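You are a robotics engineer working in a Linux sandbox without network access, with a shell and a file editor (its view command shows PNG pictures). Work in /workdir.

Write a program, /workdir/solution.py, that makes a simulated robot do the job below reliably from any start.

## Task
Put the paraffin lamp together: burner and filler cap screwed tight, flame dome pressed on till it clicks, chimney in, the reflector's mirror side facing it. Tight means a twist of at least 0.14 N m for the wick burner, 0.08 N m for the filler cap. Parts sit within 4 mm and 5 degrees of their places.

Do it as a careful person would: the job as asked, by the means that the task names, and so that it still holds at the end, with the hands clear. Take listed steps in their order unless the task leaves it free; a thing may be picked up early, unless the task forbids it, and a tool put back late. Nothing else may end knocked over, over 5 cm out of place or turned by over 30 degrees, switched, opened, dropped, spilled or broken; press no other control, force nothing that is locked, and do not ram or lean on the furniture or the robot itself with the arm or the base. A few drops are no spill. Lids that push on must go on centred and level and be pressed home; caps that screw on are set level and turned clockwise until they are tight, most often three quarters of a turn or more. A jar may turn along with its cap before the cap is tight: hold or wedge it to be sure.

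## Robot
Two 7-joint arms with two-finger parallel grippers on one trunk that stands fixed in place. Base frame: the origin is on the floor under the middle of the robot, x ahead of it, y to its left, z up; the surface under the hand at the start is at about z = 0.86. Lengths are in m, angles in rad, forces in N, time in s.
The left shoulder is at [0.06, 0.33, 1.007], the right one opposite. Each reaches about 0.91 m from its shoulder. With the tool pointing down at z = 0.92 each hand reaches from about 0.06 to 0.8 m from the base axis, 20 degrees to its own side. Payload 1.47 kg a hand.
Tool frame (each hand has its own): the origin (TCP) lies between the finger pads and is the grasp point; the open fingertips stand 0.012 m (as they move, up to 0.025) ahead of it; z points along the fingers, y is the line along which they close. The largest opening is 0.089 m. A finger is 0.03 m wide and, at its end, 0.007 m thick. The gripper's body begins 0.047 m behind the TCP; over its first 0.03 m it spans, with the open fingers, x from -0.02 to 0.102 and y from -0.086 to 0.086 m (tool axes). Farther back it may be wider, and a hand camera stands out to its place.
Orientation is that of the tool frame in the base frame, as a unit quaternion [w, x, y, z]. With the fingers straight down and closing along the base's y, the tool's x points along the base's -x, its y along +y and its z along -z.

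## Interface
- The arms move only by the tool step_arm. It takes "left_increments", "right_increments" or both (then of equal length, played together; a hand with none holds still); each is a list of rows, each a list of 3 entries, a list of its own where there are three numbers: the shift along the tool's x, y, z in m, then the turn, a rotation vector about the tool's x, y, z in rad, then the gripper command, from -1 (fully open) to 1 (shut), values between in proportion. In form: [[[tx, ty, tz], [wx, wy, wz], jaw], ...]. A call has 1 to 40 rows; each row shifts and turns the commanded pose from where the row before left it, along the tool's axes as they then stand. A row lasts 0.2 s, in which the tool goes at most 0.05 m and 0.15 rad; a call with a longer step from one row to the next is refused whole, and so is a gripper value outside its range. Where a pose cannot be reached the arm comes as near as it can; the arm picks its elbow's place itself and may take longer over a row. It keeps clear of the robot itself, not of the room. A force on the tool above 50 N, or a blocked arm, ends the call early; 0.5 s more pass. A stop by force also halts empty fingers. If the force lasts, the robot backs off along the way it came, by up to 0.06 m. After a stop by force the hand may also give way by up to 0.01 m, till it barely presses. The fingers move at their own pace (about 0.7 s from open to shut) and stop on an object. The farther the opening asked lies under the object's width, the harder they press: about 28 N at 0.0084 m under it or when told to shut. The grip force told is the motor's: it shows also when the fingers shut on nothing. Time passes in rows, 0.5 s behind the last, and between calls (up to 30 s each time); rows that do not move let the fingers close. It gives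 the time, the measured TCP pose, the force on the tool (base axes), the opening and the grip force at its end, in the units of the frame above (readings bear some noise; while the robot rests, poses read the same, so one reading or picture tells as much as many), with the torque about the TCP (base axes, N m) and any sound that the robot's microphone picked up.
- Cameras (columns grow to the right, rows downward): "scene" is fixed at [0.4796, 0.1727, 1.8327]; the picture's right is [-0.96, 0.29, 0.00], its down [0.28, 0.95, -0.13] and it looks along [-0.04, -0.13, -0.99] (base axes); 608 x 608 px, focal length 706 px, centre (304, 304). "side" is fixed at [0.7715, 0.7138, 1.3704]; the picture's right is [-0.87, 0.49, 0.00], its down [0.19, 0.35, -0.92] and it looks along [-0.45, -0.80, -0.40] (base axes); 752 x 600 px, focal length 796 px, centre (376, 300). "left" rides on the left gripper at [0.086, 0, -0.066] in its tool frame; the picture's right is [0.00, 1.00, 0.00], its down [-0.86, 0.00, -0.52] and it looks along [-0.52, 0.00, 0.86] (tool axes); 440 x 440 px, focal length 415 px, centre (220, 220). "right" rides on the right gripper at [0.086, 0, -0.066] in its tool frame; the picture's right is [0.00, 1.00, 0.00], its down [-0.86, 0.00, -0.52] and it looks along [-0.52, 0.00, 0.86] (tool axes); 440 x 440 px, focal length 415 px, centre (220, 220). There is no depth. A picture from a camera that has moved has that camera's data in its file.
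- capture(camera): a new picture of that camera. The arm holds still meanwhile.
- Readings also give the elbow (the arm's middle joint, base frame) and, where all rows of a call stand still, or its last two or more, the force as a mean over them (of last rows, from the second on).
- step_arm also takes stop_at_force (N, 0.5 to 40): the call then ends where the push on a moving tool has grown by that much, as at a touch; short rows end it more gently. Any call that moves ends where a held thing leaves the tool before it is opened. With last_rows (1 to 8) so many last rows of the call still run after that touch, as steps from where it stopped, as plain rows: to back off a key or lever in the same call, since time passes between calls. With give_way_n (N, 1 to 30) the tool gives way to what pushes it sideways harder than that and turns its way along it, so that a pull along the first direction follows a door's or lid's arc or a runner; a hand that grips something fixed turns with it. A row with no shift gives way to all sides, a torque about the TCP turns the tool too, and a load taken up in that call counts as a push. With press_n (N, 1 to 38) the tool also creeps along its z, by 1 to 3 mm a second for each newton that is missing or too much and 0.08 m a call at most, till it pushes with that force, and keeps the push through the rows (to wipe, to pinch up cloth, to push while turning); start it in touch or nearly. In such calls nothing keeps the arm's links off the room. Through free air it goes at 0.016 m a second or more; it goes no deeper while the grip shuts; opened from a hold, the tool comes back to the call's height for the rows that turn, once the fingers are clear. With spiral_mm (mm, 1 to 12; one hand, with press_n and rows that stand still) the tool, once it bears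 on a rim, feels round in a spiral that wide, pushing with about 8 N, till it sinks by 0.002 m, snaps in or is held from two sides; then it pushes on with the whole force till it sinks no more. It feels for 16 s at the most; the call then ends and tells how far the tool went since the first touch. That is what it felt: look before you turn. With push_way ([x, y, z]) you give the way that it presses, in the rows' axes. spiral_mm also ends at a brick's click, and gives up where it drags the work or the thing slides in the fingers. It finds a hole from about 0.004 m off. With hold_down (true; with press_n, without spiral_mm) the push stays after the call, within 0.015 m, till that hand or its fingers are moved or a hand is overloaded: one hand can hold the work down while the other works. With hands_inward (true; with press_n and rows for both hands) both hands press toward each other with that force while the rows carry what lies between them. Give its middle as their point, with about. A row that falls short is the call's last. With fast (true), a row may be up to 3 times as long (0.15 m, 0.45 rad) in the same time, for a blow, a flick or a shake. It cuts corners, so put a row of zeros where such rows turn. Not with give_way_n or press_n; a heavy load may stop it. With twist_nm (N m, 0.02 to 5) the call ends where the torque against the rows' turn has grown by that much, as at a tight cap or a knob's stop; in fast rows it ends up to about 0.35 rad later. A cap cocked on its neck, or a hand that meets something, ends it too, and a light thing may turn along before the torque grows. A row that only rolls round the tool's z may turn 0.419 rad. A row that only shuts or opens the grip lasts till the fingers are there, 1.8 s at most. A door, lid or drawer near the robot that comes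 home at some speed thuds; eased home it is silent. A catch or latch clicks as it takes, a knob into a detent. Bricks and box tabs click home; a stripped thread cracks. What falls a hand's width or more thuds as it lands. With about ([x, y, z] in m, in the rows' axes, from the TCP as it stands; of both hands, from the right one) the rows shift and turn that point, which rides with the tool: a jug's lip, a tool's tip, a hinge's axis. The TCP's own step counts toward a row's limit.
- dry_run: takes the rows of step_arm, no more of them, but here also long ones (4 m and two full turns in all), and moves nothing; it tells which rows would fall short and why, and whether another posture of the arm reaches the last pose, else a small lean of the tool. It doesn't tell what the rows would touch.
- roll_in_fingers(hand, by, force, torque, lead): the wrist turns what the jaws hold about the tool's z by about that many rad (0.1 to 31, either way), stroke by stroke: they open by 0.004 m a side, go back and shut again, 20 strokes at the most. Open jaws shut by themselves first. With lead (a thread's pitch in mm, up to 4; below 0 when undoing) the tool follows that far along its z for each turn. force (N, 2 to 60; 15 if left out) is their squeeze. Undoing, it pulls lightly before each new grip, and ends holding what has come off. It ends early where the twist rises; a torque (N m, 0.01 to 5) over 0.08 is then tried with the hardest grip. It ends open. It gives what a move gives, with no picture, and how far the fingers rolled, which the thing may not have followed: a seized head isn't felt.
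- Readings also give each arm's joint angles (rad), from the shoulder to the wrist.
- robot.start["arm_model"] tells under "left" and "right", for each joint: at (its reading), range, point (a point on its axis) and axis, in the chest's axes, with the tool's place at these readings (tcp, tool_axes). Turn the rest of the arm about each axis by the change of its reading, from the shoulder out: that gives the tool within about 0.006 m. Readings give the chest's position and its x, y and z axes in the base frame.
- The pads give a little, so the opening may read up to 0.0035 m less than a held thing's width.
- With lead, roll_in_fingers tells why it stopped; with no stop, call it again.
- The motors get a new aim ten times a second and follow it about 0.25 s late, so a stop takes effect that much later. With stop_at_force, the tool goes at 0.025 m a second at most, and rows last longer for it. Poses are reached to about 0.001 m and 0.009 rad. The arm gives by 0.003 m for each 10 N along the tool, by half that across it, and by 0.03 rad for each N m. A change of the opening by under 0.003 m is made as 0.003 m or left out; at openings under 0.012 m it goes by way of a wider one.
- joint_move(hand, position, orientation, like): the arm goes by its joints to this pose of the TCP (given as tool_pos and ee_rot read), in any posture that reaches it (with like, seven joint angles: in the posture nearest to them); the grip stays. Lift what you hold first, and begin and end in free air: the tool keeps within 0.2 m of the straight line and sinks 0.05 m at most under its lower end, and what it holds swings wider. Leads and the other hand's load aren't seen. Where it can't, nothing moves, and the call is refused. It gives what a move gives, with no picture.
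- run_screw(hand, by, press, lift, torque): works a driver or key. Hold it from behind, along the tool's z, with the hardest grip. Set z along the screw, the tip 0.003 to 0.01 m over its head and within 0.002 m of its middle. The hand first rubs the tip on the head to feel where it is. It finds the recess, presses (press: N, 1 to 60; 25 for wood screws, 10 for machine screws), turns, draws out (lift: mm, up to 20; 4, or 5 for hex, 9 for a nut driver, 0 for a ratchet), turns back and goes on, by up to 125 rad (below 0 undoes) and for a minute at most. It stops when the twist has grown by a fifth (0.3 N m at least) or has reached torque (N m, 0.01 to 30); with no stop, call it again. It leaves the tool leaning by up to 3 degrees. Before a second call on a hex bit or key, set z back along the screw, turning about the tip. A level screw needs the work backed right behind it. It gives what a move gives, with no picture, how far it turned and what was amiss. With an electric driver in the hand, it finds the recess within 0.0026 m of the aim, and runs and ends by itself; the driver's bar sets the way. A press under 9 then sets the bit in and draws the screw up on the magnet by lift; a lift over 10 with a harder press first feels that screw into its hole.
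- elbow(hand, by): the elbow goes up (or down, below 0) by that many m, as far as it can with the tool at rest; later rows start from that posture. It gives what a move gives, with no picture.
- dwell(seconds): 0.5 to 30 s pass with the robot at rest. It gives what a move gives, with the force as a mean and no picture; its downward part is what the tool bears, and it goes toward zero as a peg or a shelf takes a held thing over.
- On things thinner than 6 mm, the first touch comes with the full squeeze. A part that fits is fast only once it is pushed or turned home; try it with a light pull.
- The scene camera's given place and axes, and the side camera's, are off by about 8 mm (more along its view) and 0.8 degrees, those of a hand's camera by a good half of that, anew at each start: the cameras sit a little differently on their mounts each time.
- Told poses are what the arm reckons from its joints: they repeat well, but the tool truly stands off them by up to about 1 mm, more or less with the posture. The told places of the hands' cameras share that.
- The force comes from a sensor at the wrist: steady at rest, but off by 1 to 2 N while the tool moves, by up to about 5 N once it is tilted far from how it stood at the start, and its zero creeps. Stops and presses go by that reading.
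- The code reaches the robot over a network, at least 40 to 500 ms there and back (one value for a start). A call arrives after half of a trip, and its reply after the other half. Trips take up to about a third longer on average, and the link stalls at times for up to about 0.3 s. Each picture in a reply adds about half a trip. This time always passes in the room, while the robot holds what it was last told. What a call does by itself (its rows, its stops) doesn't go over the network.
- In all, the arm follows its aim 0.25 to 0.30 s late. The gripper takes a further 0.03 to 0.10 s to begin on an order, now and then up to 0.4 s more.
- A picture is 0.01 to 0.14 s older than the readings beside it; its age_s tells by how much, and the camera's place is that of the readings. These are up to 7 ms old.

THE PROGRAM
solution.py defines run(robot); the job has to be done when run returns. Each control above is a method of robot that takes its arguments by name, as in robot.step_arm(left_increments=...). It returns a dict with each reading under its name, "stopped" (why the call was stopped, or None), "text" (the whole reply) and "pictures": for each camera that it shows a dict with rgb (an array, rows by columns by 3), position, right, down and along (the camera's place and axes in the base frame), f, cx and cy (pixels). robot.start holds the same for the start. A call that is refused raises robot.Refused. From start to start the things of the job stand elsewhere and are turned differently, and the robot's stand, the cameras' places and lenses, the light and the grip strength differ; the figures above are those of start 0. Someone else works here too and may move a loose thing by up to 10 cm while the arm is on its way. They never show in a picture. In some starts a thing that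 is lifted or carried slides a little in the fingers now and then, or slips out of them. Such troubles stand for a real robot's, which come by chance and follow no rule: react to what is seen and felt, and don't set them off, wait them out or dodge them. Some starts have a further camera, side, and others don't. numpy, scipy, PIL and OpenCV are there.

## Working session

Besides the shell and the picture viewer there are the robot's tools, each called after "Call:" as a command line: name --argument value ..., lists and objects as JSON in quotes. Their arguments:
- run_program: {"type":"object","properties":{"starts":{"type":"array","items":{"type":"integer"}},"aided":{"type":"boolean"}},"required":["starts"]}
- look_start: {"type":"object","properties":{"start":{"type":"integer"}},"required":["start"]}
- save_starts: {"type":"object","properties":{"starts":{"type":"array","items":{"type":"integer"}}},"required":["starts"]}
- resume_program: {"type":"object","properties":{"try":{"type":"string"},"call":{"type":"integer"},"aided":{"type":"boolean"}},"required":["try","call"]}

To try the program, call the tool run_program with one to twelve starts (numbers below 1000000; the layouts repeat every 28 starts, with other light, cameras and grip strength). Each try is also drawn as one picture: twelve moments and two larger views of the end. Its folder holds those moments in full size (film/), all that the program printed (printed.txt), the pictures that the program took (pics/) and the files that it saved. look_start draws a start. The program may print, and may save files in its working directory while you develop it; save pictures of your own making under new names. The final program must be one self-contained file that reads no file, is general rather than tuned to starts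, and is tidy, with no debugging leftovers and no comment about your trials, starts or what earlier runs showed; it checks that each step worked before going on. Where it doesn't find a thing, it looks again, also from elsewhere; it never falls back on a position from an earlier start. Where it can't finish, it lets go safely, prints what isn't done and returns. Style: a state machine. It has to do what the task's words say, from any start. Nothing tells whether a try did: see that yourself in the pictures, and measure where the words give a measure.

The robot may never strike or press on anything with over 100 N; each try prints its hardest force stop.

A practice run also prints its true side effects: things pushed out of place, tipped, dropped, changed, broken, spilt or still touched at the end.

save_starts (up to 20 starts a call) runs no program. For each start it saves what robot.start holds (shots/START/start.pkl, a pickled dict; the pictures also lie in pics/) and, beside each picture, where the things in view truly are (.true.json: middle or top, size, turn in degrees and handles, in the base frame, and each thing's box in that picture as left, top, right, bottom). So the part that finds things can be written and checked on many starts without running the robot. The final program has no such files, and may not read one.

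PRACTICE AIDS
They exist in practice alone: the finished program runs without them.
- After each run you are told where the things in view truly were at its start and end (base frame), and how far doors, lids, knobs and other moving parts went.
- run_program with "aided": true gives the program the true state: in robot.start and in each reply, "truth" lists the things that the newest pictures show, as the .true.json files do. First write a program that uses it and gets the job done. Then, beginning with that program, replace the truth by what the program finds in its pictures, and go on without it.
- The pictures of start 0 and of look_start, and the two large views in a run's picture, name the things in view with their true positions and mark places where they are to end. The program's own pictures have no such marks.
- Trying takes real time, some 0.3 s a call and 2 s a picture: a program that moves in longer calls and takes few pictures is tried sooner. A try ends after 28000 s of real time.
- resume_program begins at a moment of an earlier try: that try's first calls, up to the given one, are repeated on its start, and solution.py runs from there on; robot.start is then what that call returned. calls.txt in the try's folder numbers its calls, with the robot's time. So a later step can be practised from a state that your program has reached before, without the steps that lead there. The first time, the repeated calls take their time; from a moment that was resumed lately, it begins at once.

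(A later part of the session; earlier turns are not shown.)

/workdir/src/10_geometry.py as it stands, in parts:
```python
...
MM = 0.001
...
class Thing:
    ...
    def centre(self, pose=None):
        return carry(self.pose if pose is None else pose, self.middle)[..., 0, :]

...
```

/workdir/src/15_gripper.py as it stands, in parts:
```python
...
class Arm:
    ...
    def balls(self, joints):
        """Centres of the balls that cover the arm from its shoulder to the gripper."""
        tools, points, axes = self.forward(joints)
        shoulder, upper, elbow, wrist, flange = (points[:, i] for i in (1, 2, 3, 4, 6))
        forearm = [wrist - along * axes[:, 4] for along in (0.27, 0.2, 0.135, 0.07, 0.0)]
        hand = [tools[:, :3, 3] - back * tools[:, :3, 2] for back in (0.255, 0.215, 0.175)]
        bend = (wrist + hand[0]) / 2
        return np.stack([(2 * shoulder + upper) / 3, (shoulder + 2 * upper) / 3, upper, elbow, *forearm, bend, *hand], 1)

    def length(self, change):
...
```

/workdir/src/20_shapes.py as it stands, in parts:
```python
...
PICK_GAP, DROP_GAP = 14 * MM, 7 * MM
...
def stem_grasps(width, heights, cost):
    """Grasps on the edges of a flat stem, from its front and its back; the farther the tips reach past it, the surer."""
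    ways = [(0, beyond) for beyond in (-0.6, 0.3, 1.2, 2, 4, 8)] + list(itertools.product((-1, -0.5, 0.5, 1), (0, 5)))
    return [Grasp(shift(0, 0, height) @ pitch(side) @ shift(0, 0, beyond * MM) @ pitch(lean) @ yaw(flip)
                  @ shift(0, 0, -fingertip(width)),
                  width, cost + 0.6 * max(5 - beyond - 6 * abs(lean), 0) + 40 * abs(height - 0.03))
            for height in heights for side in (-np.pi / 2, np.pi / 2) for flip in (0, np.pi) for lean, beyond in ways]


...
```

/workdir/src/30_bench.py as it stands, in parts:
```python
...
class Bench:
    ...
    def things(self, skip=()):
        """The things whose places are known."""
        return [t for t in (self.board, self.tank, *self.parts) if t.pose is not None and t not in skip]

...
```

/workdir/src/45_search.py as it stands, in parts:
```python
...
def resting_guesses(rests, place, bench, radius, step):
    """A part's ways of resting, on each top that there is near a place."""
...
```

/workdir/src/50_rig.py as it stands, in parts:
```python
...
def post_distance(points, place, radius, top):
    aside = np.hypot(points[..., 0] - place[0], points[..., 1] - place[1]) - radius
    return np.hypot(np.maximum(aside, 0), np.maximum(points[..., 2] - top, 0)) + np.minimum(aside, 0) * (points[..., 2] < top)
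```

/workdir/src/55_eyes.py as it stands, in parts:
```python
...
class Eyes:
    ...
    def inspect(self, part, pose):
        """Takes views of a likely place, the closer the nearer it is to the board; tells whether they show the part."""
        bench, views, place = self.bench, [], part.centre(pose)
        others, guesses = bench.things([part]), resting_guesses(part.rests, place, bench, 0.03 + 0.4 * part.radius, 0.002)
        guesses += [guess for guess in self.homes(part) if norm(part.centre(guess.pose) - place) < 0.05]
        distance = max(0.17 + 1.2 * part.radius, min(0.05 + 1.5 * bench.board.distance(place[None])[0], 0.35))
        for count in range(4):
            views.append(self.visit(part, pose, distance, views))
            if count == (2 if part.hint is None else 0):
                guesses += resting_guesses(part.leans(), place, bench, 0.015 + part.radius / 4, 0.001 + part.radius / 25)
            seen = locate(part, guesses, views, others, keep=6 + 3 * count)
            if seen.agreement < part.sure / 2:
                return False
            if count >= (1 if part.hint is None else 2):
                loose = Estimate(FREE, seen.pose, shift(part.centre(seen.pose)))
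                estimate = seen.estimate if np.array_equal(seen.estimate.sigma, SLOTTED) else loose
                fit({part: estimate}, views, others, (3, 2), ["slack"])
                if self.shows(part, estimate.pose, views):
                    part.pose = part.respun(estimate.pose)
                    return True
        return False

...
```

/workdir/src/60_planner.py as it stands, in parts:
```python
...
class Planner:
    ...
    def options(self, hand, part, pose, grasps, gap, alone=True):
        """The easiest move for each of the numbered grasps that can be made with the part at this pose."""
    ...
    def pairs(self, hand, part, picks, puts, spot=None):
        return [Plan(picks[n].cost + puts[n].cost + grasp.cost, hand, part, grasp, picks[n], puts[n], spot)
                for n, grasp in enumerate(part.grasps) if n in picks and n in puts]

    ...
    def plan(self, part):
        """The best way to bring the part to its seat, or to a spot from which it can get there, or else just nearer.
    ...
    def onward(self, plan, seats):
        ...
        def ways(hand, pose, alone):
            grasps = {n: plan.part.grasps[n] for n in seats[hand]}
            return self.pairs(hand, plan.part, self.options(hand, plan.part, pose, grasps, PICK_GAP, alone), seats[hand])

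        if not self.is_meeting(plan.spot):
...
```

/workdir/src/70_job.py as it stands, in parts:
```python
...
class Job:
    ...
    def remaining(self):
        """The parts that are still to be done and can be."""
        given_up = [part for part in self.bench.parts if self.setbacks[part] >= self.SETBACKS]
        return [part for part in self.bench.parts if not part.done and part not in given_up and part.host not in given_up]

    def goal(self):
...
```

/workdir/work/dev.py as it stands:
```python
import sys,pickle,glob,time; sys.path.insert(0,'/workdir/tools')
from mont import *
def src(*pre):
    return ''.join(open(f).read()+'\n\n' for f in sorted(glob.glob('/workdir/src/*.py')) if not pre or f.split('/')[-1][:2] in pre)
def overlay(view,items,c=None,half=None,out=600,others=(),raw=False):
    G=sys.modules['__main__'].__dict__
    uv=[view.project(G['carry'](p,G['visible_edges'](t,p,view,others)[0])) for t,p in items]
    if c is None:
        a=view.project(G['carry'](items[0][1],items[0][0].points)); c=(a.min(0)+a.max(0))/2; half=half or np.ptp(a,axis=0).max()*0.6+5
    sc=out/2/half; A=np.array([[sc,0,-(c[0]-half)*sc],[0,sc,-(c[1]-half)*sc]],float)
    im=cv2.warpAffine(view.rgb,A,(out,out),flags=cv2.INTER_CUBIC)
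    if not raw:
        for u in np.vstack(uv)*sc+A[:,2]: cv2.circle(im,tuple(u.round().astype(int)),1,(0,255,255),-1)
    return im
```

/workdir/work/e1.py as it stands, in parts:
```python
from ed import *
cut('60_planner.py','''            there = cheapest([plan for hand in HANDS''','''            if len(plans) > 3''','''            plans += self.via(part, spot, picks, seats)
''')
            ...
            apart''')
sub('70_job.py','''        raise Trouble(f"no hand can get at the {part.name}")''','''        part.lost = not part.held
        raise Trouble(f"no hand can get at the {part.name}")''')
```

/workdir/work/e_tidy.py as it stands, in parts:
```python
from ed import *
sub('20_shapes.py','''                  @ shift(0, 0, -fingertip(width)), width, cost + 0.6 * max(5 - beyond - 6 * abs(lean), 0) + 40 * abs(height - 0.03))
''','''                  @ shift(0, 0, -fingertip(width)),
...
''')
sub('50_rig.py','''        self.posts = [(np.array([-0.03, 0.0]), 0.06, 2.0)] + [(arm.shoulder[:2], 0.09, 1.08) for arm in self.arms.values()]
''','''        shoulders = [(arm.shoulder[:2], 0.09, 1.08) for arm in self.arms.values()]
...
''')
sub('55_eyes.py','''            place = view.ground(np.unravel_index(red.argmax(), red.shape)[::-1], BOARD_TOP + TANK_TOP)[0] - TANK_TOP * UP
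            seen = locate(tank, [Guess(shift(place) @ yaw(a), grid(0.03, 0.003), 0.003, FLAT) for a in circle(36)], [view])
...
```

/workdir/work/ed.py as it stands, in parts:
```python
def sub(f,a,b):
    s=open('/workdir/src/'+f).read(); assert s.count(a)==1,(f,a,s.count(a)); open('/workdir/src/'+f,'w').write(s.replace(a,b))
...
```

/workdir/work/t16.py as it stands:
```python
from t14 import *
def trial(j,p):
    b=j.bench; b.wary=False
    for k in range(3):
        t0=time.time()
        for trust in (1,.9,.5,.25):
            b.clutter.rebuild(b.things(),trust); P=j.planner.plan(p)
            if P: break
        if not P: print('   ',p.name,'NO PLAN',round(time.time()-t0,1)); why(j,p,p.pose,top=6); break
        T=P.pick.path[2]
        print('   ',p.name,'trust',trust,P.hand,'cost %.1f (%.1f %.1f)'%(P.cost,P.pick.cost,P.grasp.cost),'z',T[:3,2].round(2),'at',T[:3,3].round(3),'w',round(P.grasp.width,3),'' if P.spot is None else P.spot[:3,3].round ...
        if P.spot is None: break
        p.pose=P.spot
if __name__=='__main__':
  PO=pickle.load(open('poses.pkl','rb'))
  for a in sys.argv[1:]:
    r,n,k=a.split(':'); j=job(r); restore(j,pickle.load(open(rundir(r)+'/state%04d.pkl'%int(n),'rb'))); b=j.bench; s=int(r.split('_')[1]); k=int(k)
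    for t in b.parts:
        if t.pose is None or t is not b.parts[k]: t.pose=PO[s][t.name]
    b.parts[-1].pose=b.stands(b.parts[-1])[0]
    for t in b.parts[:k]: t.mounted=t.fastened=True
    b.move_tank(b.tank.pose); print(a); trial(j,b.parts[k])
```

```bash
cd /workdir/work && sed -n 105,117p ../src/15_gripper.py && cat > e_tidy2.py <<'EOF'
from ed import *
sub('15_gripper.py','''        return np.stack([(2 * shoulder + upper) / 3, (shoulder + 2 * upper) / 3, upper, elbow, *forearm, bend, *hand], 1)
''','''        upper_arm = [(2 * shoulder + upper) / 3, (shoulder + 2 * upper) / 3, upper]
        return np.stack([*upper_arm, elbow, *forearm, bend, *hand], 1)
''')
sub('20_shapes.py','from its front and its back; the farther the tips reach past it, the surer.','from front and back; the farther the tips reach past it, the surer.')
sub('50_rig.py','''    return np.hypot(np.maximum(aside, 0), np.maximum(points[..., 2] - top, 0)) + np.minimum(aside, 0) * (points[..., 2] < top)''',
'''    above = points[..., 2] - top
    return np.hypot(np.maximum(aside, 0), np.maximum(above, 0)) + np.minimum(aside, 0) * (above < 0)''')
sub('55_eyes.py','''        bench, views, place = self.bench, [], part.centre(pose)
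        others, guesses = bench.things([part]), resting_guesses(part.rests, place, bench, 0.03 + 0.4 * part.radius, 0.002)
''','''        bench, views, place, others = self.bench, [], part.centre(pose), self.bench.things([part])
        guesses = resting_guesses(part.rests, place, bench, 0.03 + 0.4 * part.radius, 0.002)
''')
sub('55_eyes.py','0.015 + part.radius / 4, 0.001 + part.radius / 25)','0.015 + part.radius / 4, MM + part.radius / 25)')
sub('60_planner.py','''            grasps = {n: plan.part.grasps[n] for n in seats[hand]}
            return self.pairs(hand, plan.part, self.options(hand, plan.part, pose, grasps, PICK_GAP, alone), seats[hand])
''','''            picks = self.options(hand, plan.part, pose, {n: plan.part.grasps[n] for n in seats[hand]}, PICK_GAP, alone)
            return self.pairs(hand, plan.part, picks, seats[hand])
''')
sub('70_job.py','''        given_up = [part for part in self.bench.parts if self.setbacks[part] >= self.SETBACKS]
        return [part for part in self.bench.parts if not part.done and part not in given_up and part.host not in given_up]
''','''        given_up = {part for part in self.bench.parts if self.setbacks[part] >= self.SETBACKS}
        return [part for part in self.bench.parts if not part.done and not given_up & {part, part.host}]
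''')
EOF
python e_tidy2.py && cd .. && awk 'length>120 {print FILENAME": "FNR": "length": "$0}' src/*.py; python build.py "{}" && python -c "import solution" && rm -f log.txt; ls runs | tail -5; cat runs/021_113/printed.txt; grep -n "" runs/021_113/calls.txt | wc -l
```

```text
    def balls(self, joints):
        """Centres of the balls that cover the arm from its shoulder to the gripper."""
        tools, points, axes = self.forward(joints)
        shoulder, upper, elbow, wrist, flange = (points[:, i] for i in (1, 2, 3, 4, 6))
        forearm = [wrist - along * axes[:, 4] for along in (0.27, 0.2, 0.135, 0.07, 0.0)]
        hand = [tools[:, :3, 3] - back * tools[:, :3, 2] for back in (0.255, 0.215, 0.175)]
        bend = (wrist + hand[0]) / 2
        return np.stack([(2 * shoulder + upper) / 3, (shoulder + 2 * upper) / 3, upper, elbow, *forearm, bend, *hand], 1)

    def length(self, change):
        """About how far a change of the joints sweeps the hand."""
        return norm(change * self.LEVERS, axis=-1)
2163 lines
020_start106
020_start107
021_start112
021_start113
021_start114
0cat: runs/021_113/printed.txt: No such file or directory
grep: runs/021_113/calls.txt: No such file or directory
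```

Call:
run_program --starts '[115,116,117,118,119,120,121,122,123,124,125,126]'

```text
start 115: the program ran to its end; ended at 965 s after 402 calls; force stops 0; side effects: none; picture: runs/022_start115/film.png
truly, at the start (base frame, m): lamp chimney middle [0.809, 0.004, 0.887], turned 132.0 degrees; lamp reflector middle [0.645, 0.23, 0.95], turned -90.0 degrees; filler cap middle [0.691, -0.062, 0.881], turned 111.0 degrees; wick burner middle [0.545, -0.17, 0.892], turned 141.0 degrees; flame dome middle [0.642, -0.227, 0.877], turned 167.0 degrees; lamp tank middle [0.547, 0.075, 0.913], turned -90.0 degrees; lamp board middle [0.572, 0.075, 0.88], turned -90.0 degrees
truly, at the end (base frame, m): lamp chimney middle [0.809, 0.008, 0.887], turned 166.0 degrees; lamp reflector middle [0.604, 0.073, 1.004], turned -90.0 degrees; filler cap middle [0.548, 0.015, 0.936], turned 50.0 degrees; wick burner middle [0.548, 0.076, 0.954], turned -166.0 degrees; flame dome middle [0.548, 0.073, 0.973], turned 120.0 degrees
truly, parts that move: nut cracker lever turns from -75 (shut) to 4 (open) degrees: -75 at the start, -75 to -75 on the way, -75 at the end; pressing cup slides from 0 (shut) to 82 (open) mm: -0 at the start, -0 to -0 on the way, -0 at the end; soda maker head turns from 0 (shut) to 80 (open) degrees: 80 at the start, 80 to 80 on the way, 80 at the end; filter tap turns from 0 (shut) to 90 (open) degrees: 0 at the start, 0 to 0 on the way, 0 at the end; citrus press lever turns from 0 (shut) to 100 (open) degrees: -0 at the start, -0 to -0 on the way, -0 at the end
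Setback: no clear way for the left arm.
Setback: no clear way for the left arm.
Setback: no clear way for the left arm.
Setback: no clear way for the left arm.
Setback: no clear way for the left arm.
Setback: no clear way for the left arm.
Setback: no clear way for the left arm.
Setback: no clear way for the left arm.
Setback: no clear way for the left arm.
Setback: no clear way for the left arm.
Not done: chimney.

start 116: the program ran to its end; ended at 1648 s after 766 calls; force stops 0; side effects: none; picture: runs/022_start116/film.png
truly, at the start (base frame, m): lamp chimney middle [0.459, -0.178, 0.954], turned -5.0 degrees; lamp reflector middle [0.645, 0.13, 0.95], turned -90.0 degrees; filler cap middle [0.485, 0.112, 0.881], turned -13.0 degrees; wick burner middle [0.716, -0.122, 0.892], turned -7.0 degrees; flame dome middle [0.708, -0.215, 0.881], turned 19.0 degrees; lamp tank middle [0.547, -0.025, 0.913], turned -90.0 degrees; lamp board middle [0.572, -0.025, 0.88], turned -90.0 degrees
truly, at the end (base frame, m): lamp chimney middle [0.549, -0.024, 1.04], turned 50.0 degrees; lamp reflector middle [0.461, 0.28, 0.867], turned -90.0 degrees; filler cap middle [0.548, -0.082, 0.936], turned -10.0 degrees; wick burner middle [0.546, -0.025, 0.954], turned -68.0 degrees; flame dome middle [0.549, -0.024, 0.973], turned -61.0 degrees
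truly, parts that move: nut cracker lever turns from -75 (shut) to 4 (open) degrees: -75 at the start, -75 to -75 on the way, -75 at the end; filter tap turns from 0 (shut) to 90 (open) degrees: 0 at the start, 0 to 0 on the way, 0 at the end; pressing cup slides from 0 (shut) to 82 (open) mm: -0 at the start, -0 to -0 on the way, -0 at the end
Setback: the reflector is not to be made out in the fingers.
Setback: the reflector is not to be made out in the fingers.
Setback: the reflector is not to be made out in the fingers.
Setback: the reflector is not to be made out in the fingers.
Setback: the reflector is not to be made out in the fingers.
Setback: the reflector is not to be made out in the fingers.
Setback: the reflector is not to be made out in the fingers.
Setback: the reflector is not to be made out in the fingers.
Setback: the reflector is not to be made out in the fingers.
Setback: the reflector is not to be made out in the fingers.
Not done: reflector.

start 117: the program ran to its end; ended at 992 s after 444 calls; force stops 0; side effects: none; picture: runs/022_start117/film.png
truly, at the start (base frame, m): lamp chimney middle [0.499, 0.42, 0.887], turned -168.0 degrees; lamp reflector middle [0.595, 0.23, 0.95], turned -90.0 degrees; filler cap middle [0.655, 0.062, 0.875], turned -110.0 degrees; wick burner middle [0.607, -0.06, 0.898], turned -123.0 degrees; flame dome middle [0.573, -0.144, 0.887], turned 0.0 degrees; lamp tank middle [0.497, 0.075, 0.913], turned -90.0 degrees; lamp board middle [0.522, 0.075, 0.88], turned -90.0 degrees; orange half middle [0.636, 0.44, 0.891], turned -90.0 degrees; orange half middle [0.702, 0.402, 0.891], turned -90.0 degrees
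truly, at the end (base frame, m): lamp chimney middle [0.498, 0.077, 1.04], turned 79.0 degrees; lamp reflector middle [0.553, 0.075, 1.004], turned -91.0 degrees; filler cap middle [0.497, 0.018, 0.936], turned -63.0 degrees; wick burner middle [0.496, 0.078, 0.954], turned -129.0 degrees; flame dome middle [0.498, 0.076, 0.973], turned -17.0 degrees
truly, parts that move: filter tap turns from 0 (shut) to 90 (open) degrees: 0 at the start, 0 to 0 on the way, 0 at the end; nut cracker lever turns from -75 (shut) to 4 (open) degrees: -75 at the start, -75 to -75 on the way, -75 at the end; soda maker head turns from 0 (shut) to 80 (open) degrees: 80 at the start, 80 to 80 on the way, 80 at the end
Setback: no clear way for the right arm.
The lamp is together.

start 118: the program ran to its end; ended at 858 s after 416 calls; force stops 0; side effects: none; picture: runs/022_start118/film.png
truly, at the start (base frame, m): lamp chimney middle [0.457, 0.149, 0.954], turned 77.0 degrees; lamp reflector middle [0.645, 0.13, 0.95], turned -90.0 degrees; filler cap middle [0.484, -0.18, 0.881], turned 25.0 degrees; wick burner middle [0.508, -0.27, 0.886], turned -69.0 degrees; flame dome middle [0.663, -0.16, 0.887], turned 58.0 degrees; lamp tank middle [0.547, -0.025, 0.913], turned -90.0 degrees; lamp board middle [0.572, -0.025, 0.88], turned -90.0 degrees
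truly, at the end (base frame, m): lamp chimney middle [0.549, -0.025, 1.04], turned -120.0 degrees; lamp reflector middle [0.604, -0.027, 1.004], turned -90.0 degrees; filler cap middle [0.548, -0.084, 0.936], turned 8.0 degrees; wick burner middle [0.549, -0.028, 0.954], turned 5.0 degrees; flame dome middle [0.549, -0.026, 0.973], turned 30.0 degrees
truly, parts that move: nut cracker lever turns from -75 (shut) to 4 (open) degrees: -75 at the start, -75 to -75 on the way, -75 at the end; filter tap turns from 0 (shut) to 90 (open) degrees: 0 at the start, 0 to 0 on the way, 0 at the end; pressing cup slides from 0 (shut) to 82 (open) mm: -0 at the start, -0 to -0 on the way, -0 at the end
Setback: the fingers missed the filler cap.
The lamp is together.

start 119: the program ran to its end; ended at 970 s after 423 calls; force stops 0; side effects: none; picture: runs/022_start119/film.png
truly, at the start (base frame, m): lamp chimney middle [0.432, 0.504, 0.887], turned -69.0 degrees; lamp reflector middle [0.645, 0.28, 0.95], turned -90.0 degrees; filler cap middle [0.581, -0.055, 0.881], turned 137.0 degrees; wick burner middle [0.49, -0.069, 0.898], turned 17.0 degrees; flame dome middle [0.651, -0.155, 0.875], turned -135.0 degrees; lamp tank middle [0.547, 0.125, 0.913], turned -90.0 degrees; wiping cloth middle [0.543, -0.333, 0.863], its own corners [[0.465, -0.249, 0.866], [0.46, -0.406, 0.863], [0.617, -0.413, 0.865], [0.622, -0.256, 0.863]], 100% lying open; lamp board middle [0.572, 0.125, 0.88], turned -90.0 degrees; mug middle [0.686, -0.297, 0.906], turned -70.0 degrees
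truly, at the end (base frame, m): lamp chimney middle [0.549, 0.124, 1.04], turned 54.0 degrees; lamp reflector middle [0.604, 0.123, 1.004], turned -90.0 degrees; filler cap middle [0.548, 0.065, 0.936], turned 166.0 degrees; wick burner middle [0.55, 0.121, 0.954], turned 19.0 degrees; flame dome middle [0.549, 0.123, 0.973], turned -172.0 degrees
truly, parts that move: nut cracker lever turns from -75 (shut) to 4 (open) degrees: -75 at the start, -75 to -75 on the way, -75 at the end; pressing cup slides from 0 (shut) to 82 (open) mm: -0 at the start, -0 to -0 on the way, -0 at the end
The lamp is together.

start 120: the program ran to its end; ended at 1112 s after 446 calls; force stops 0; side effects: none; picture: runs/022_start120/film.png
truly, at the start (base frame, m): lamp chimney middle [0.536, 0.337, 0.954], turned 19.0 degrees; lamp reflector middle [0.645, 0.28, 0.95], turned -90.0 degrees; filler cap middle [0.628, 0.015, 0.881], turned -70.0 degrees; wick burner middle [0.581, -0.091, 0.898], turned -53.0 degrees; flame dome middle [0.677, 0.002, 0.887], turned 88.0 degrees; lamp tank middle [0.547, 0.125, 0.913], turned -90.0 degrees; lamp board middle [0.572, 0.125, 0.88], turned -90.0 degrees; wiping cloth middle [0.543, -0.333, 0.863], its own corners [[0.465, -0.249, 0.866], [0.46, -0.406, 0.863], [0.617, -0.414, 0.865], [0.622, -0.256, 0.863]], 100% lying open; coffee caddy middle [0.615, 0.67, 0.903], turned -90.0 degrees; mug middle [0.686, -0.297, 0.906], turned -70.0 degrees
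truly, at the end (base frame, m): lamp chimney middle [0.549, 0.124, 1.04], turned -16.0 degrees; lamp reflector middle [0.604, 0.124, 1.004], turned -90.0 degrees; filler cap middle [0.548, 0.066, 0.937], turned -148.0 degrees; wick burner middle [0.548, 0.121, 0.954], turned -8.0 degrees; flame dome middle [0.548, 0.124, 0.973], turned -168.0 degrees
truly, parts that move: nut cracker lever turns from -75 (shut) to 4 (open) degrees: -75 at the start, -75 to -75 on the way, -75 at the end; pressing cup slides from 0 (shut) to 82 (open) mm: -0 at the start, -0 to -0 on the way, -0 at the end; filter tap turns from 0 (shut) to 90 (open) degrees: 0 at the start, 0 to 0 on the way, 0 at the end
Setback: the reflector has been moved.
The lamp is together.

start 121: the program ran to its end; ended at 989 s after 427 calls; force stops 0; side effects: none; picture: runs/022_start121/film.png
truly, at the start (base frame, m): lamp chimney middle [0.46, 0.382, 0.887], turned 2.0 degrees; lamp reflector middle [0.645, 0.18, 0.95], turned -90.0 degrees; filler cap middle [0.623, -0.242, 0.869], turned -83.0 degrees; wick burner middle [0.484, -0.154, 0.898], turned -99.0 degrees; flame dome middle [0.682, -0.179, 0.887], turned 2.0 degrees; lamp tank middle [0.547, 0.025, 0.913], turned -90.0 degrees; lamp board middle [0.572, 0.025, 0.88], turned -90.0 degrees
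truly, at the end (base frame, m): lamp chimney middle [0.549, 0.026, 1.04], turned 131.0 degrees; lamp reflector middle [0.603, 0.025, 1.004], turned -91.0 degrees; filler cap middle [0.547, -0.033, 0.936], turned 62.0 degrees; wick burner middle [0.546, 0.027, 0.954], turned -125.0 degrees; flame dome middle [0.548, 0.025, 0.973], turned 16.0 degrees
truly, parts that move: nut cracker lever turns from -75 (shut) to 4 (open) degrees: -75 at the start, -75 to -75 on the way, -75 at the end; soda maker head turns from 0 (shut) to 80 (open) degrees: 80 at the start, 80 to 80 on the way, 80 at the end; pressing cup slides from 0 (shut) to 82 (open) mm: -0 at the start, -0 to -0 on the way, -0 at the end; filter tap turns from 0 (shut) to 90 (open) degrees: 0 at the start, 0 to 0 on the way, 0 at the end
The lamp is together.

start 122: the program ran to its end; ended at 882 s after 421 calls; force stops 0; side effects: lamp chimney is still touched; picture: runs/022_start122/film.png
truly, at the start (base frame, m): lamp chimney middle [0.628, 0.12, 0.954], turned 112.0 degrees; lamp reflector middle [0.695, 0.13, 0.95], turned -90.0 degrees; filler cap middle [0.717, -0.266, 0.869], turned 88.0 degrees; wick burner middle [0.458, -0.151, 0.889], turned 79.0 degrees; flame dome middle [0.602, -0.308, 0.875], turned 118.0 degrees; coffee caddy middle [0.665, 0.52, 0.903], turned -90.0 degrees
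truly, at the end (base frame, m): lamp chimney middle [0.508, 0.315, 0.963], turned 165.0 degrees; lamp reflector middle [0.696, 0.13, 0.95], turned -90.0 degrees; filler cap middle [0.597, -0.085, 0.936], turned 87.0 degrees; wick burner middle [0.596, -0.029, 0.954], turned -46.0 degrees; flame dome middle [0.598, -0.027, 0.973], turned 170.0 degrees; round serving board middle [0.78, 0.34, 0.866], turned -90.0 degrees; orange half middle [0.802, 0.302, 0.891], turned -90.0 degrees; lamp tank middle [0.598, -0.027, 0.913], turned -91.0 degrees; lamp board middle [0.623, -0.025, 0.88], turned -90.0 degrees
truly, parts that move: nut cracker lever turns from -75 (shut) to 4 (open) degrees: -75 at the start, -75 to -75 on the way, -75 at the end; pressing cup slides from 0 (shut) to 82 (open) mm: -0 at the start, -0 to -0 on the way, -0 at the end
Setback: the chimney is not to be made out in the fingers.
Traceback (most recent call last):
  File "solution.py", line 2161, in run
    try: job.run()
         ~~~~~~~^^
  File "solution.py", line 1775, in run
    state = state()
  File "solution.py", line 2147, in g
    return f(self)
  File "solution.py", line 1910, in align
    self.spot, = self.bench.stands(part)
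    ^^^^^^^^^^
ValueError: not enough values to unpack (expected 1, got 0)

start 123: the program ran to its end; ended at 1061 s after 465 calls; force stops 0; side effects: none; picture: runs/022_start123/film.png
truly, at the start (base frame, m): lamp chimney middle [0.495, 0.241, 0.954], turned -166.0 degrees; lamp reflector middle [0.595, 0.18, 0.95], turned -90.0 degrees; filler cap middle [0.628, 0.043, 0.881], turned 127.0 degrees; wick burner middle [0.638, -0.17, 0.898], turned -41.0 degrees; flame dome middle [0.358, -0.217, 0.875], turned 72.0 degrees; lamp tank middle [0.497, 0.025, 0.913], turned -90.0 degrees; lamp board middle [0.522, 0.025, 0.88], turned -90.0 degrees; soda bottle middle [0.76, -0.15, 0.96], turned -90.0 degrees; wiping cloth middle [0.493, -0.433, 0.863], its own corners [[0.415, -0.349, 0.866], [0.41, -0.506, 0.863], [0.567, -0.513, 0.865], [0.572, -0.356, 0.863]], 100% lying open; mug middle [0.636, -0.397, 0.906], turned -70.0 degrees
truly, at the end (base frame, m): lamp chimney middle [0.498, 0.023, 1.04], turned 164.0 degrees; lamp reflector middle [0.553, 0.024, 1.004], turned -90.0 degrees; filler cap middle [0.498, -0.035, 0.937], turned 66.0 degrees; wick burner middle [0.499, 0.021, 0.954], turned 18.0 degrees; flame dome middle [0.498, 0.023, 0.973], turned -30.0 degrees
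truly, parts that move: nut cracker lever turns from -75 (shut) to 4 (open) degrees: -75 at the start, -75 to -75 on the way, -75 at the end; soda maker head turns from 0 (shut) to 80 (open) degrees: 80 at the start, 80 to 80 on the way, 80 at the end; gas button slides from 0 (shut) to 5 (open) mm: -0 at the start, -0 to -0 on the way, -0 at the end
Setback: the left arm was stopped: stopped (right hand): the arm was blocked; the commanded pose is now the measured one.
Setback: the left arm was stopped: stopped (right hand): the arm was blocked; the commanded pose is now the measured one.
Setback: the left hand did not get through: None.
The lamp is together.

start 124: the program ran to its end; ended at 961 s after 448 calls; force stops 0; side effects: none; picture: runs/022_start124/film.png
truly, at the start (base frame, m): lamp chimney middle [0.398, 0.435, 0.887], turned 179.0 degrees; lamp reflector middle [0.595, 0.23, 0.95], turned -90.0 degrees; filler cap middle [0.442, 0.225, 0.881], turned -47.0 degrees; wick burner middle [0.388, -0.154, 0.892], turned -127.0 degrees; flame dome middle [0.499, -0.162, 0.88], turned 138.0 degrees; lamp tank middle [0.497, 0.075, 0.913], turned -90.0 degrees; lamp board middle [0.522, 0.075, 0.88], turned -90.0 degrees; wiping cloth middle [0.493, -0.383, 0.863], its own corners [[0.415, -0.299, 0.866], [0.41, -0.456, 0.863], [0.567, -0.464, 0.865], [0.572, -0.306, 0.863]], 100% lying open; mug middle [0.636, -0.347, 0.906], turned -70.0 degrees; soda bottle middle [0.76, -0.1, 0.96], turned -90.0 degrees
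truly, at the end (base frame, m): lamp chimney middle [0.499, 0.075, 1.04], turned 34.0 degrees; lamp reflector middle [0.553, 0.074, 1.004], turned -91.0 degrees; filler cap middle [0.497, 0.017, 0.936], turned 170.0 degrees; wick burner middle [0.499, 0.072, 0.954], turned 13.0 degrees; flame dome middle [0.498, 0.075, 0.973], turned -92.0 degrees
truly, parts that move: nut cracker lever turns from -75 (shut) to 4 (open) degrees: -75 at the start, -75 to -75 on the way, -75 at the end; filter tap turns from 0 (shut) to 90 (open) degrees: 0 at the start, 0 to 0 on the way, 0 at the end; soda maker head turns from 0 (shut) to 80 (open) degrees: 80 at the start, 80 to 80 on the way, 80 at the end; gas button slides from 0 (shut) to 5 (open) mm: -0 at the start, -0 to -0 on the way, -0 at the end
Setback: the filler cap has been moved.
Setback: no clear way for the left arm.
The lamp is together.

start 125: the program ran to its end; ended at 1034 s after 454 calls; force stops 0; side effects: none; picture: runs/022_start125/film.png
truly, at the start (base frame, m): lamp chimney middle [0.594, 0.374, 0.887], turned -176.0 degrees; lamp reflector middle [0.645, 0.18, 0.95], turned -90.0 degrees; filler cap middle [0.685, 0.213, 0.881], turned 158.0 degrees; wick burner middle [0.462, -0.119, 0.898], turned -115.0 degrees; flame dome middle [0.656, -0.257, 0.875], turned -126.0 degrees; lamp tank middle [0.547, 0.025, 0.913], turned -90.0 degrees; lamp board middle [0.572, 0.025, 0.88], turned -90.0 degrees
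truly, at the end (base frame, m): lamp chimney middle [0.547, 0.024, 1.04], turned 30.0 degrees; lamp reflector middle [0.603, 0.023, 1.004], turned -91.0 degrees; filler cap middle [0.546, -0.034, 0.936], turned -24.0 degrees; wick burner middle [0.545, 0.026, 0.954], turned -127.0 degrees; flame dome middle [0.547, 0.024, 0.973], turned 43.0 degrees
truly, parts that move: nut cracker lever turns from -75 (shut) to 4 (open) degrees: -75 at the start, -75 to -75 on the way, -75 at the end; filter tap turns from 0 (shut) to 90 (open) degrees: 0 at the start, 0 to 0 on the way, 0 at the end; soda maker head turns from 0 (shut) to 80 (open) degrees: 80 at the start, 80 to 80 on the way, 80 at the end; pressing cup slides from 0 (shut) to 82 (open) mm: -0 at the start, -0 to -0 on the way, -0 at the end
Setback: the fingers missed the wick burner.
Setback: no clear way for the left arm.
The lamp is together.

start 126: the program ran to its end; ended at 873 s after 430 calls; force stops 0; side effects: none; picture: runs/022_start126/film.png
truly, at the start (base frame, m): lamp chimney middle [0.355, 0.272, 0.887], turned 92.0 degrees; lamp reflector middle [0.695, 0.23, 0.95], turned -90.0 degrees; filler cap middle [0.485, 0.097, 0.869], turned -73.0 degrees; wick burner middle [0.538, -0.116, 0.898], turned -153.0 degrees; flame dome middle [0.712, 0.044, 0.887], turned 12.0 degrees; lamp tank middle [0.597, 0.075, 0.913], turned -90.0 degrees
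truly, at the end (base frame, m): lamp chimney middle [0.598, 0.074, 1.04], turned -108.0 degrees; lamp reflector middle [0.653, 0.073, 1.004], turned -91.0 degrees; filler cap middle [0.597, 0.016, 0.936], turned 1.0 degrees; wick burner middle [0.596, 0.075, 0.954], turned -118.0 degrees; flame dome middle [0.598, 0.074, 0.973], turned 52.0 degrees
truly, parts that move: nut cracker lever turns from -75 (shut) to 4 (open) degrees: -75 at the start, -75 to -75 on the way, -75 at the end
Setback: the reflector has been moved.
The lamp is together.
```

```bash
cd /workdir/runs; ls 022_start115 | head -20; grep -n "chimney\|Setback\|plan\|REFUSED" 022_start115/log.txt | cut -c1-220 | head -70
```

```text
calls.pkl
calls.txt
film
film.png
log.txt
pics
printed.txt
solution.py
state0081.pkl
state0161.pkl
state0269.pkl
state0339.pkl
state0358.pkl
state0402.pkl
views
8: 157.6   shows chimney True [(57, 0.65), (61, 0.71)] at [0.8087 0.0046 0.8869] tilt 96.3
13: 209.1   plan ('right', 0.9, 'tool tilt 27', 'lean 45', 0.0576, None)
34: 404.5   plan ('left', 2.4, 'tool tilt 30', 'lean 30', 0.0266, None)
55: 650.5   plan None
56: 658.8   plan None
57: 665.5   plan None
58: 671.6   plan ('right', 5.7, 'tool tilt 14', 'lean 75', 0.033, None)
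77: 791.0 CHOOSE chimney #339 (1207 s real)
78: 791.0   plan ('left', 5.8, 'tool tilt 39', 'lean 135', 0.0498, array([0.44, 0.32, 0.9 ]))
79: 791.0 PICK chimney #339 (1225 s real)
82: 818.0 CARRY chimney #349 (1246 s real)
83:Setback: no clear way for the left arm.
84: 818.0 RECOVER chimney #349 (1262 s real)
85: 818.0 SURVEY chimney #349 (1262 s real)
86: 818.0 SET_DOWN chimney #349 (1262 s real)
87: 818.0 CARRY chimney #349 (1262 s real)
88:Setback: no clear way for the left arm.
89: 818.0 RECOVER chimney #349 (1284 s real)
90: 818.0 SURVEY chimney #349 (1284 s real)
91: 818.0 SET_DOWN chimney #349 (1284 s real)
92: 818.0 CARRY chimney #349 (1284 s real)
93:Setback: no clear way for the left arm.
94: 818.0 RECOVER chimney #349 (1316 s real)
95: 818.0 SURVEY chimney #349 (1316 s real)
96: 818.0 SET_DOWN chimney #349 (1316 s real)
97: 818.0 CARRY chimney #349 (1316 s real)
98:Setback: no clear way for the left arm.
99: 818.0 RECOVER chimney #349 (1361 s real)
100: 818.0 SURVEY chimney #349 (1361 s real)
101: 818.0 SET_DOWN chimney #349 (1361 s real)
102: 818.0 CARRY chimney #349 (1361 s real)
103:Setback: no clear way for the left arm.
104: 818.0 RECOVER chimney #349 (1390 s real)
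105: 818.0 SURVEY chimney #349 (1390 s real)
106: 818.0 SET_DOWN chimney #349 (1390 s real)
107: 818.0 CARRY chimney #349 (1391 s real)
108:Setback: no clear way for the left arm.
109: 818.0 RECOVER chimney #349 (1423 s real)
110: 818.0 SURVEY chimney #349 (1423 s real)
111: 818.0 SET_DOWN chimney #349 (1423 s real)
112: 818.0 CARRY chimney #349 (1424 s real)
113:Setback: no clear way for the left arm.
114: 818.0 RECOVER chimney #349 (1464 s real)
115: 818.0 SURVEY chimney #349 (1464 s real)
116: 818.0 SET_DOWN chimney #349 (1464 s real)
117: 818.0 CARRY chimney #349 (1465 s real)
118:Setback: no clear way for the left arm.
119: 818.0 RECOVER chimney #349 (1496 s real)
120: 818.0 SURVEY chimney #349 (1496 s real)
121: 818.0 SET_DOWN chimney #349 (1496 s real)
122: 818.0 CARRY chimney #349 (1496 s real)
123:Setback: no clear way for the left arm.
124: 818.0 RECOVER chimney #349 (1516 s real)
125: 818.0 SURVEY chimney #349 (1516 s real)
126: 818.0 SET_DOWN chimney #349 (1516 s real)
127: 818.0 CARRY chimney #349 (1517 s real)
128:Setback: no clear way for the left arm.
129: 818.0 RECOVER chimney #349 (1525 s real)
130: 818.0 SURVEY chimney #349 (1525 s real)
131: 818.0 SET_DOWN chimney #349 (1525 s real)
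132: 818.0 LET_GO chimney #349 (1525 s real)
134: 854.4 SURVEY chimney #352 (1566 s real)
136: 868.0   plan ('right', 2.3, 'tool tilt 60', 'lean 60', 0.0137, None)
156:Not done: chimney.
```

```bash
cd /workdir/work; cat rp.py mv.py t10.py t21.py
```

```text
from dev import *
exec(src())
np.set_printoptions(precision=4,suppress=True,linewidth=200)
import glob
class R:
    class Refused(Exception): pass
def rundir(r): return sorted(glob.glob('/workdir/runs/%s'%(r.replace('_','_start') if '_' in r else r+'*')))[0]
def restore(j,d):
    b=j.bench; j.rig.reading=d['reading']
    for t in (b.board,b.tank,*b.parts):
        for k,x in d['things'][t.name].items(): setattr(t,k,x)
    for c,m in d['mounts'].items(): j.eyes.mounts[c].change=m.copy()
    for c,(bo,ta) in d['palettes'].items():
        p=Palette.__new__(Palette); p.board,p.table=bo,ta; j.eyes.palettes[c]=p
    for h,l in d['load'].items(): j.rig.load[h]=l and Load([p for p in b.parts if p.name==l[0]][0],Grasp(*l[1]))
    for h in HANDS: j.rig.aim[h]=j.rig.tool(h)
    if 'empty' in d: b.clutter.empty=np.unpackbits(d['empty'])[:b.clutter.empty.size].reshape(b.clutter.empty.shape)>0; b.clutter.rebuild(b.things())
def job(r):
    rb=R(); s=int(rundir(r).split('start')[-1]); rb.start=load(s%28 if s%28!=3 else 31); return Job(rb)
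def rec(r,n): return pickle.load(open(rundir(r)+'/views/%04d.pkl'%n,'rb'))
def view(j,r,n,sort=False):
    d=rec(r,n); restore(j,d); rig=j.rig
    v=View(d['pic'],j.eyes.mounts[d['camera']],[(Gripper.at(rig.width(h)),rig.tool(h)) for h in HANDS],np.vstack([rig.balls(h) for h in HANDS])); v.n=n; v.d=d; v.camera=d['camera']
    if sort: v.masks=j.eyes.palettes[d['camera']].sort(v,j.bench.board)
    return v
def calls(r): return pickle.load(open(rundir(r)+'/calls.pkl','rb'))
if __name__=='__main__':
    r=sys.argv[1]; j=job(r); ims=[]; N=eval(sys.argv[2])
    for n in N:
        v=view(j,r,n); T=j.bench.things()
        ims.append(overlay(v,[(t,t.pose) for t in T],np.array(v.rgb.shape[:2])/2,v.rgb.shape[0]/2,out=int(sys.argv[4]) if len(sys.argv)>4 else 600,others=T,raw=len(sys.argv)>5))
    mont(ims,int(sys.argv[3]) if len(sys.argv)>3 else 3,'m.png',N)
from rp import *
# usage: mv.py cols size run:n[:zoom[:part]] ...
ims=[]; J={}; A=sys.argv[3:]
for a in A:
    r,n,*z=a.split(':'); j=J.setdefault(r,None) or job(r); J[r]=j; v=view(j,r,int(n)); T=j.bench.things(); S=v.rgb.shape[0]
    c=np.array(v.rgb.shape[:2])/2
    if len(z)>1: c=v.project(np.array([[t for k,t in v.d['truth'].items() if z[1] in k][0]['centre']]))[0]
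    ims.append(overlay(v,[(t,t.pose) for t in T],c,S/2/abs(float(z[0]) if z else 1),out=int(sys.argv[2]),others=T,raw=not(z and float(z[0])<0)))
mont(ims,int(sys.argv[1]),'m.png',A)
from rp import *
r=sys.argv[1]; a,b=int(sys.argv[2]),int(sys.argv[3])
for n,k,arg,o in calls(r):
    if a<=n<=b:
        h=arg.get('hand') or ('left' if 'left_increments' in arg else 'right')
        print(n,k[:5],h[0],np.round(arg.get('position',[]),3),'pos',np.round(o[h+'_tool_pos'],3),'q',np.round(o[h+'_joint angles'],2),'F',o[h+'_wrist_force'],'w',o[h+'_gripper_width'],(o['stopped'] or '')[:20])
from t17 import *
for a in sys.argv[1:]:
    r,n,k=a.split(':'); j=job(r); restore(j,pickle.load(open(rundir(r)+'/state%04d.pkl'%int(n),'rb'))); print(a); trial(j,j.bench.parts[int(k)])
```

```bash
cd /workdir/work; export OMP_NUM_THREADS=1; cat t17.py; cat t15.py; sed -n 76,84p ../runs/022_start115/log.txt; python t10.py 022_115 339 352; ls ../runs/022_start115/views | tr '\n' ' '
```

```text
from t16 import *
PO=pickle.load(open('poses.pkl','rb'))
def prep(a):
    r,n,k=a.split(':'); j=job(r); restore(j,pickle.load(open(rundir(r)+'/state%04d.pkl'%int(n),'rb'))); b=j.bench; s=int(r.split('_')[1]); k=int(k)
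    for t in b.parts:
        if t.pose is None or t is not b.parts[k]: t.pose=PO[s][t.name]
    b.parts[-1].pose=b.stands(b.parts[-1])[0]
    for t in b.parts[:k]: t.mounted=t.fastened=True
    b.move_tank(b.tank.pose); b.wary=False; b.clutter.rebuild(b.things(),0.9); return j,b,b.parts[k]
def limit(j,p,T,w):
    g=Gripper.at(w); P=carry(T,g.points); out=[]
    for name,d in [('table',P[:,2]-TABLE),('clutter',j.bench.clutter.distance(P))]+[(t.name,t.distance(P)) for t in j.bench.things([p])]:
        d=d-g.pads; i=d.argmin()
        if d[i]<0.008: out.append('%s %.1f @%s'%(name,d[i]*1000,(g.points[i]*1000).round(0)))
    return out
if __name__=='__main__':
    j,b,p=prep('016_27:154:1'); print(p.pose[:3,3],b.stands(b.parts[-1])[0][:3,3])
    for n,g in enumerate(p.grasps):
        if g.pose[2,2]<-0.999:
            tools=p.pose@np.array([yaw(s) for s in p.spins])@g.pose; room=j.rig.hand_room('left',tools,g.width+PICK_GAP,skip=[p],alone=True); i=room.argmax()
            print(n,(g.pose[:3,3]*1000).round(0),round(g.cost,2),tools[i][:3,0].round(2),tools[i][:3,3].round(3),limit(j,p,tools[i],g.width+PICK_GAP))
    j,b,p=prep('016_31:130:3')
    for n,g in enumerate(p.grasps):
        if abs(g.width-0.0498)<1e-3:
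            tools=p.pose@np.array([yaw(s) for s in p.spins])@g.pose; room=j.rig.hand_room('left',tools,g.width+PICK_GAP,skip=[p],alone=True); i=room.argmax()
            print(n,(g.pose[:3,3]*1000).round(0),round(g.cost,2),tools[i][:3,2].round(2),tools[i][:3,3].round(3),limit(j,p,tools[i],g.width+PICK_GAP))
    c=b.clutter; h=((c.field<-0.015)*np.arange(1,46)).max(2); print(np.round(c.CORNER[1]+0.01*np.arange(62,82),2)); 
    for i in range(56,72): print('%.2f'%(c.CORNER[0]+0.01*i),' '.join('%2d'%x for x in h[i,62:82]))
from rp import *
ims=[]
for a in sys.argv[1:]:
    r,n=a.split(':'); j=job(r); restore(j,pickle.load(open(rundir(r)+'/state%04d.pkl'%int(n),'rb'))); c=j.bench.clutter
    c.rebuild(j.bench.things(),1); f1=c.field.copy(); c.rebuild(j.bench.things(),0.99); f0=c.field.copy()
    v=view(j,r,5); g=c.CORNER+0.0025*np.moveaxis(np.mgrid[:400,:640,:1],0,-1)[:,:,0]
    ims.append(sample(v.rgb,v.project(g)))
    for f in (f0,f1):
        h=((f<-0.015)*np.arange(1,46)).max(2); im=cv2.applyColorMap((h*10).clip(0,255).astype(np.uint8),cv2.COLORMAP_JET)[...,::-1]
        ims.append(cv2.resize(im,(640,400),interpolation=cv2.INTER_NEAREST))
from PIL import Image
Image.fromarray(np.vstack([np.hstack(ims[i:i+3]) for i in range(0,len(ims),3)])).resize((1500,len(ims)//3*312)).save('m.png')
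 782.3 SURVEY flame dome #335 (1199 s real)
 791.0 CHOOSE chimney #339 (1207 s real)
 791.0   plan ('left', 5.8, 'tool tilt 39', 'lean 135', 0.0498, array([0.44, 0.32, 0.9 ]))
 791.0 PICK chimney #339 (1225 s real)
 807.9   confirm #345 [-0.1 -1.   0.1] at [0.8087 0.0046 0.8875] tilt 96.3
 816.2   hold left 0.05 part in tool [-2.8 -0.   8.5] [ 0.707 -0.     0.707]
 818.0 CARRY chimney #349 (1246 s real)
Setback: no clear way for the left arm.
 818.0 RECOVER chimney #349 (1262 s real)
340 step_ l [] pos [0.171 0.524 1.257] q [-1.01 -0.55 -0.02  1.65 -0.01  2.1   0.02] F [0.3, 0.6, 0.6] w 0.064 
341 joint l [0.403 0.562 1.236] pos [0.402 0.561 1.235] q [-0.4  -0.14 -0.06  1.44 -0.2   1.78  0.42] F [0.1, 0.5, 0.5] w 0.064 
342 joint l [0.649 0.354 1.176] pos [0.649 0.354 1.176] q [ 0.22  0.27 -0.12  1.22 -0.39  1.46  0.83] F [0.1, 0.7, 0.6] w 0.064 
343 joint l [ 0.691 -0.031  0.952] pos [ 0.692 -0.03   0.952] q [ 0.78  0.66 -0.2   1.37 -0.59  0.79  1.29] F [0.3, 0.4, 0.5] w 0.064 
344 dwell r [] pos [ 0.171 -0.524  1.258] q [-1.   -0.55 -0.02  1.65 -0.01  2.1   0.03] F [0.0, 0.3, -1.1] w 0.0389 
346 step_ l [] pos [ 0.691 -0.032  0.952] q [ 0.78  0.66 -0.2   1.36 -0.59  0.8   1.29] F [0.3, 0.5, 0.5] w 0.064 
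347 step_ l [] pos [ 0.727 -0.021  0.905] q [ 0.72  0.8  -0.2   1.26 -0.57  0.73  1.27] F [0.3, 0.4, 0.3] w 0.064 
348 step_ l [] pos [ 0.727 -0.021  0.905] q [ 0.73  0.8  -0.2   1.26 -0.57  0.73  1.27] F [0.2, 0.3, 0.5] w 0.05 
349 step_ l [] pos [ 0.727 -0.021  0.949] q [ 0.72  0.75 -0.19  1.22 -0.55  0.81  1.21] F [0.1, 0.5, -1.1] w 0.05 
350 step_ l [] pos [ 0.727 -0.021  0.905] q [ 0.74  0.8  -0.22  1.27 -0.58  0.72  1.28] F [0.1, 0.1, 0.9] w 0.0496 stopped in row 12 (l
351 step_ l [] pos [ 0.727 -0.021  0.905] q [ 0.73  0.8  -0.21  1.26 -0.57  0.73  1.27] F [0.0, 0.5, 0.3] w 0.064 
352 step_ l [] pos [ 0.726 -0.021  0.95 ] q [ 0.72  0.75 -0.19  1.22 -0.54  0.81  1.21] F [0.1, 0.3, 0.1] w 0.064 
0005.pkl 0006.pkl 0007.pkl 0011.pkl 0015.pkl 0018.pkl 0022.pkl 0028.pkl 0032.pkl 0035.pkl 0039.pkl 0043.pkl 0046.pkl 0050.pkl 0054.pkl 0057.pkl 0061.pkl 0065.pkl 0069.pkl 0072.pkl 0075.pkl 0078.pkl 0081.pkl 0090.pkl 0098.pkl 0101.pkl 0104.pkl 0117.pkl 0153.pkl 0157.pkl 0161.pkl 0166.pkl 0174.pkl 0179.pkl 0184.pkl 0199.pkl 0261.pkl 0265.pkl 0269.pkl 0274.pkl 0278.pkl 0281.pkl 0290.pkl 0298.pkl 0302.pkl 0305.pkl 0317.pkl 0331.pkl 0335.pkl 0339.pkl 0345.pkl 0358.pkl 0364.pkl 0372.pkl 0377.pkl 0381.pkl 0396.pkl 0400.pkl 
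```

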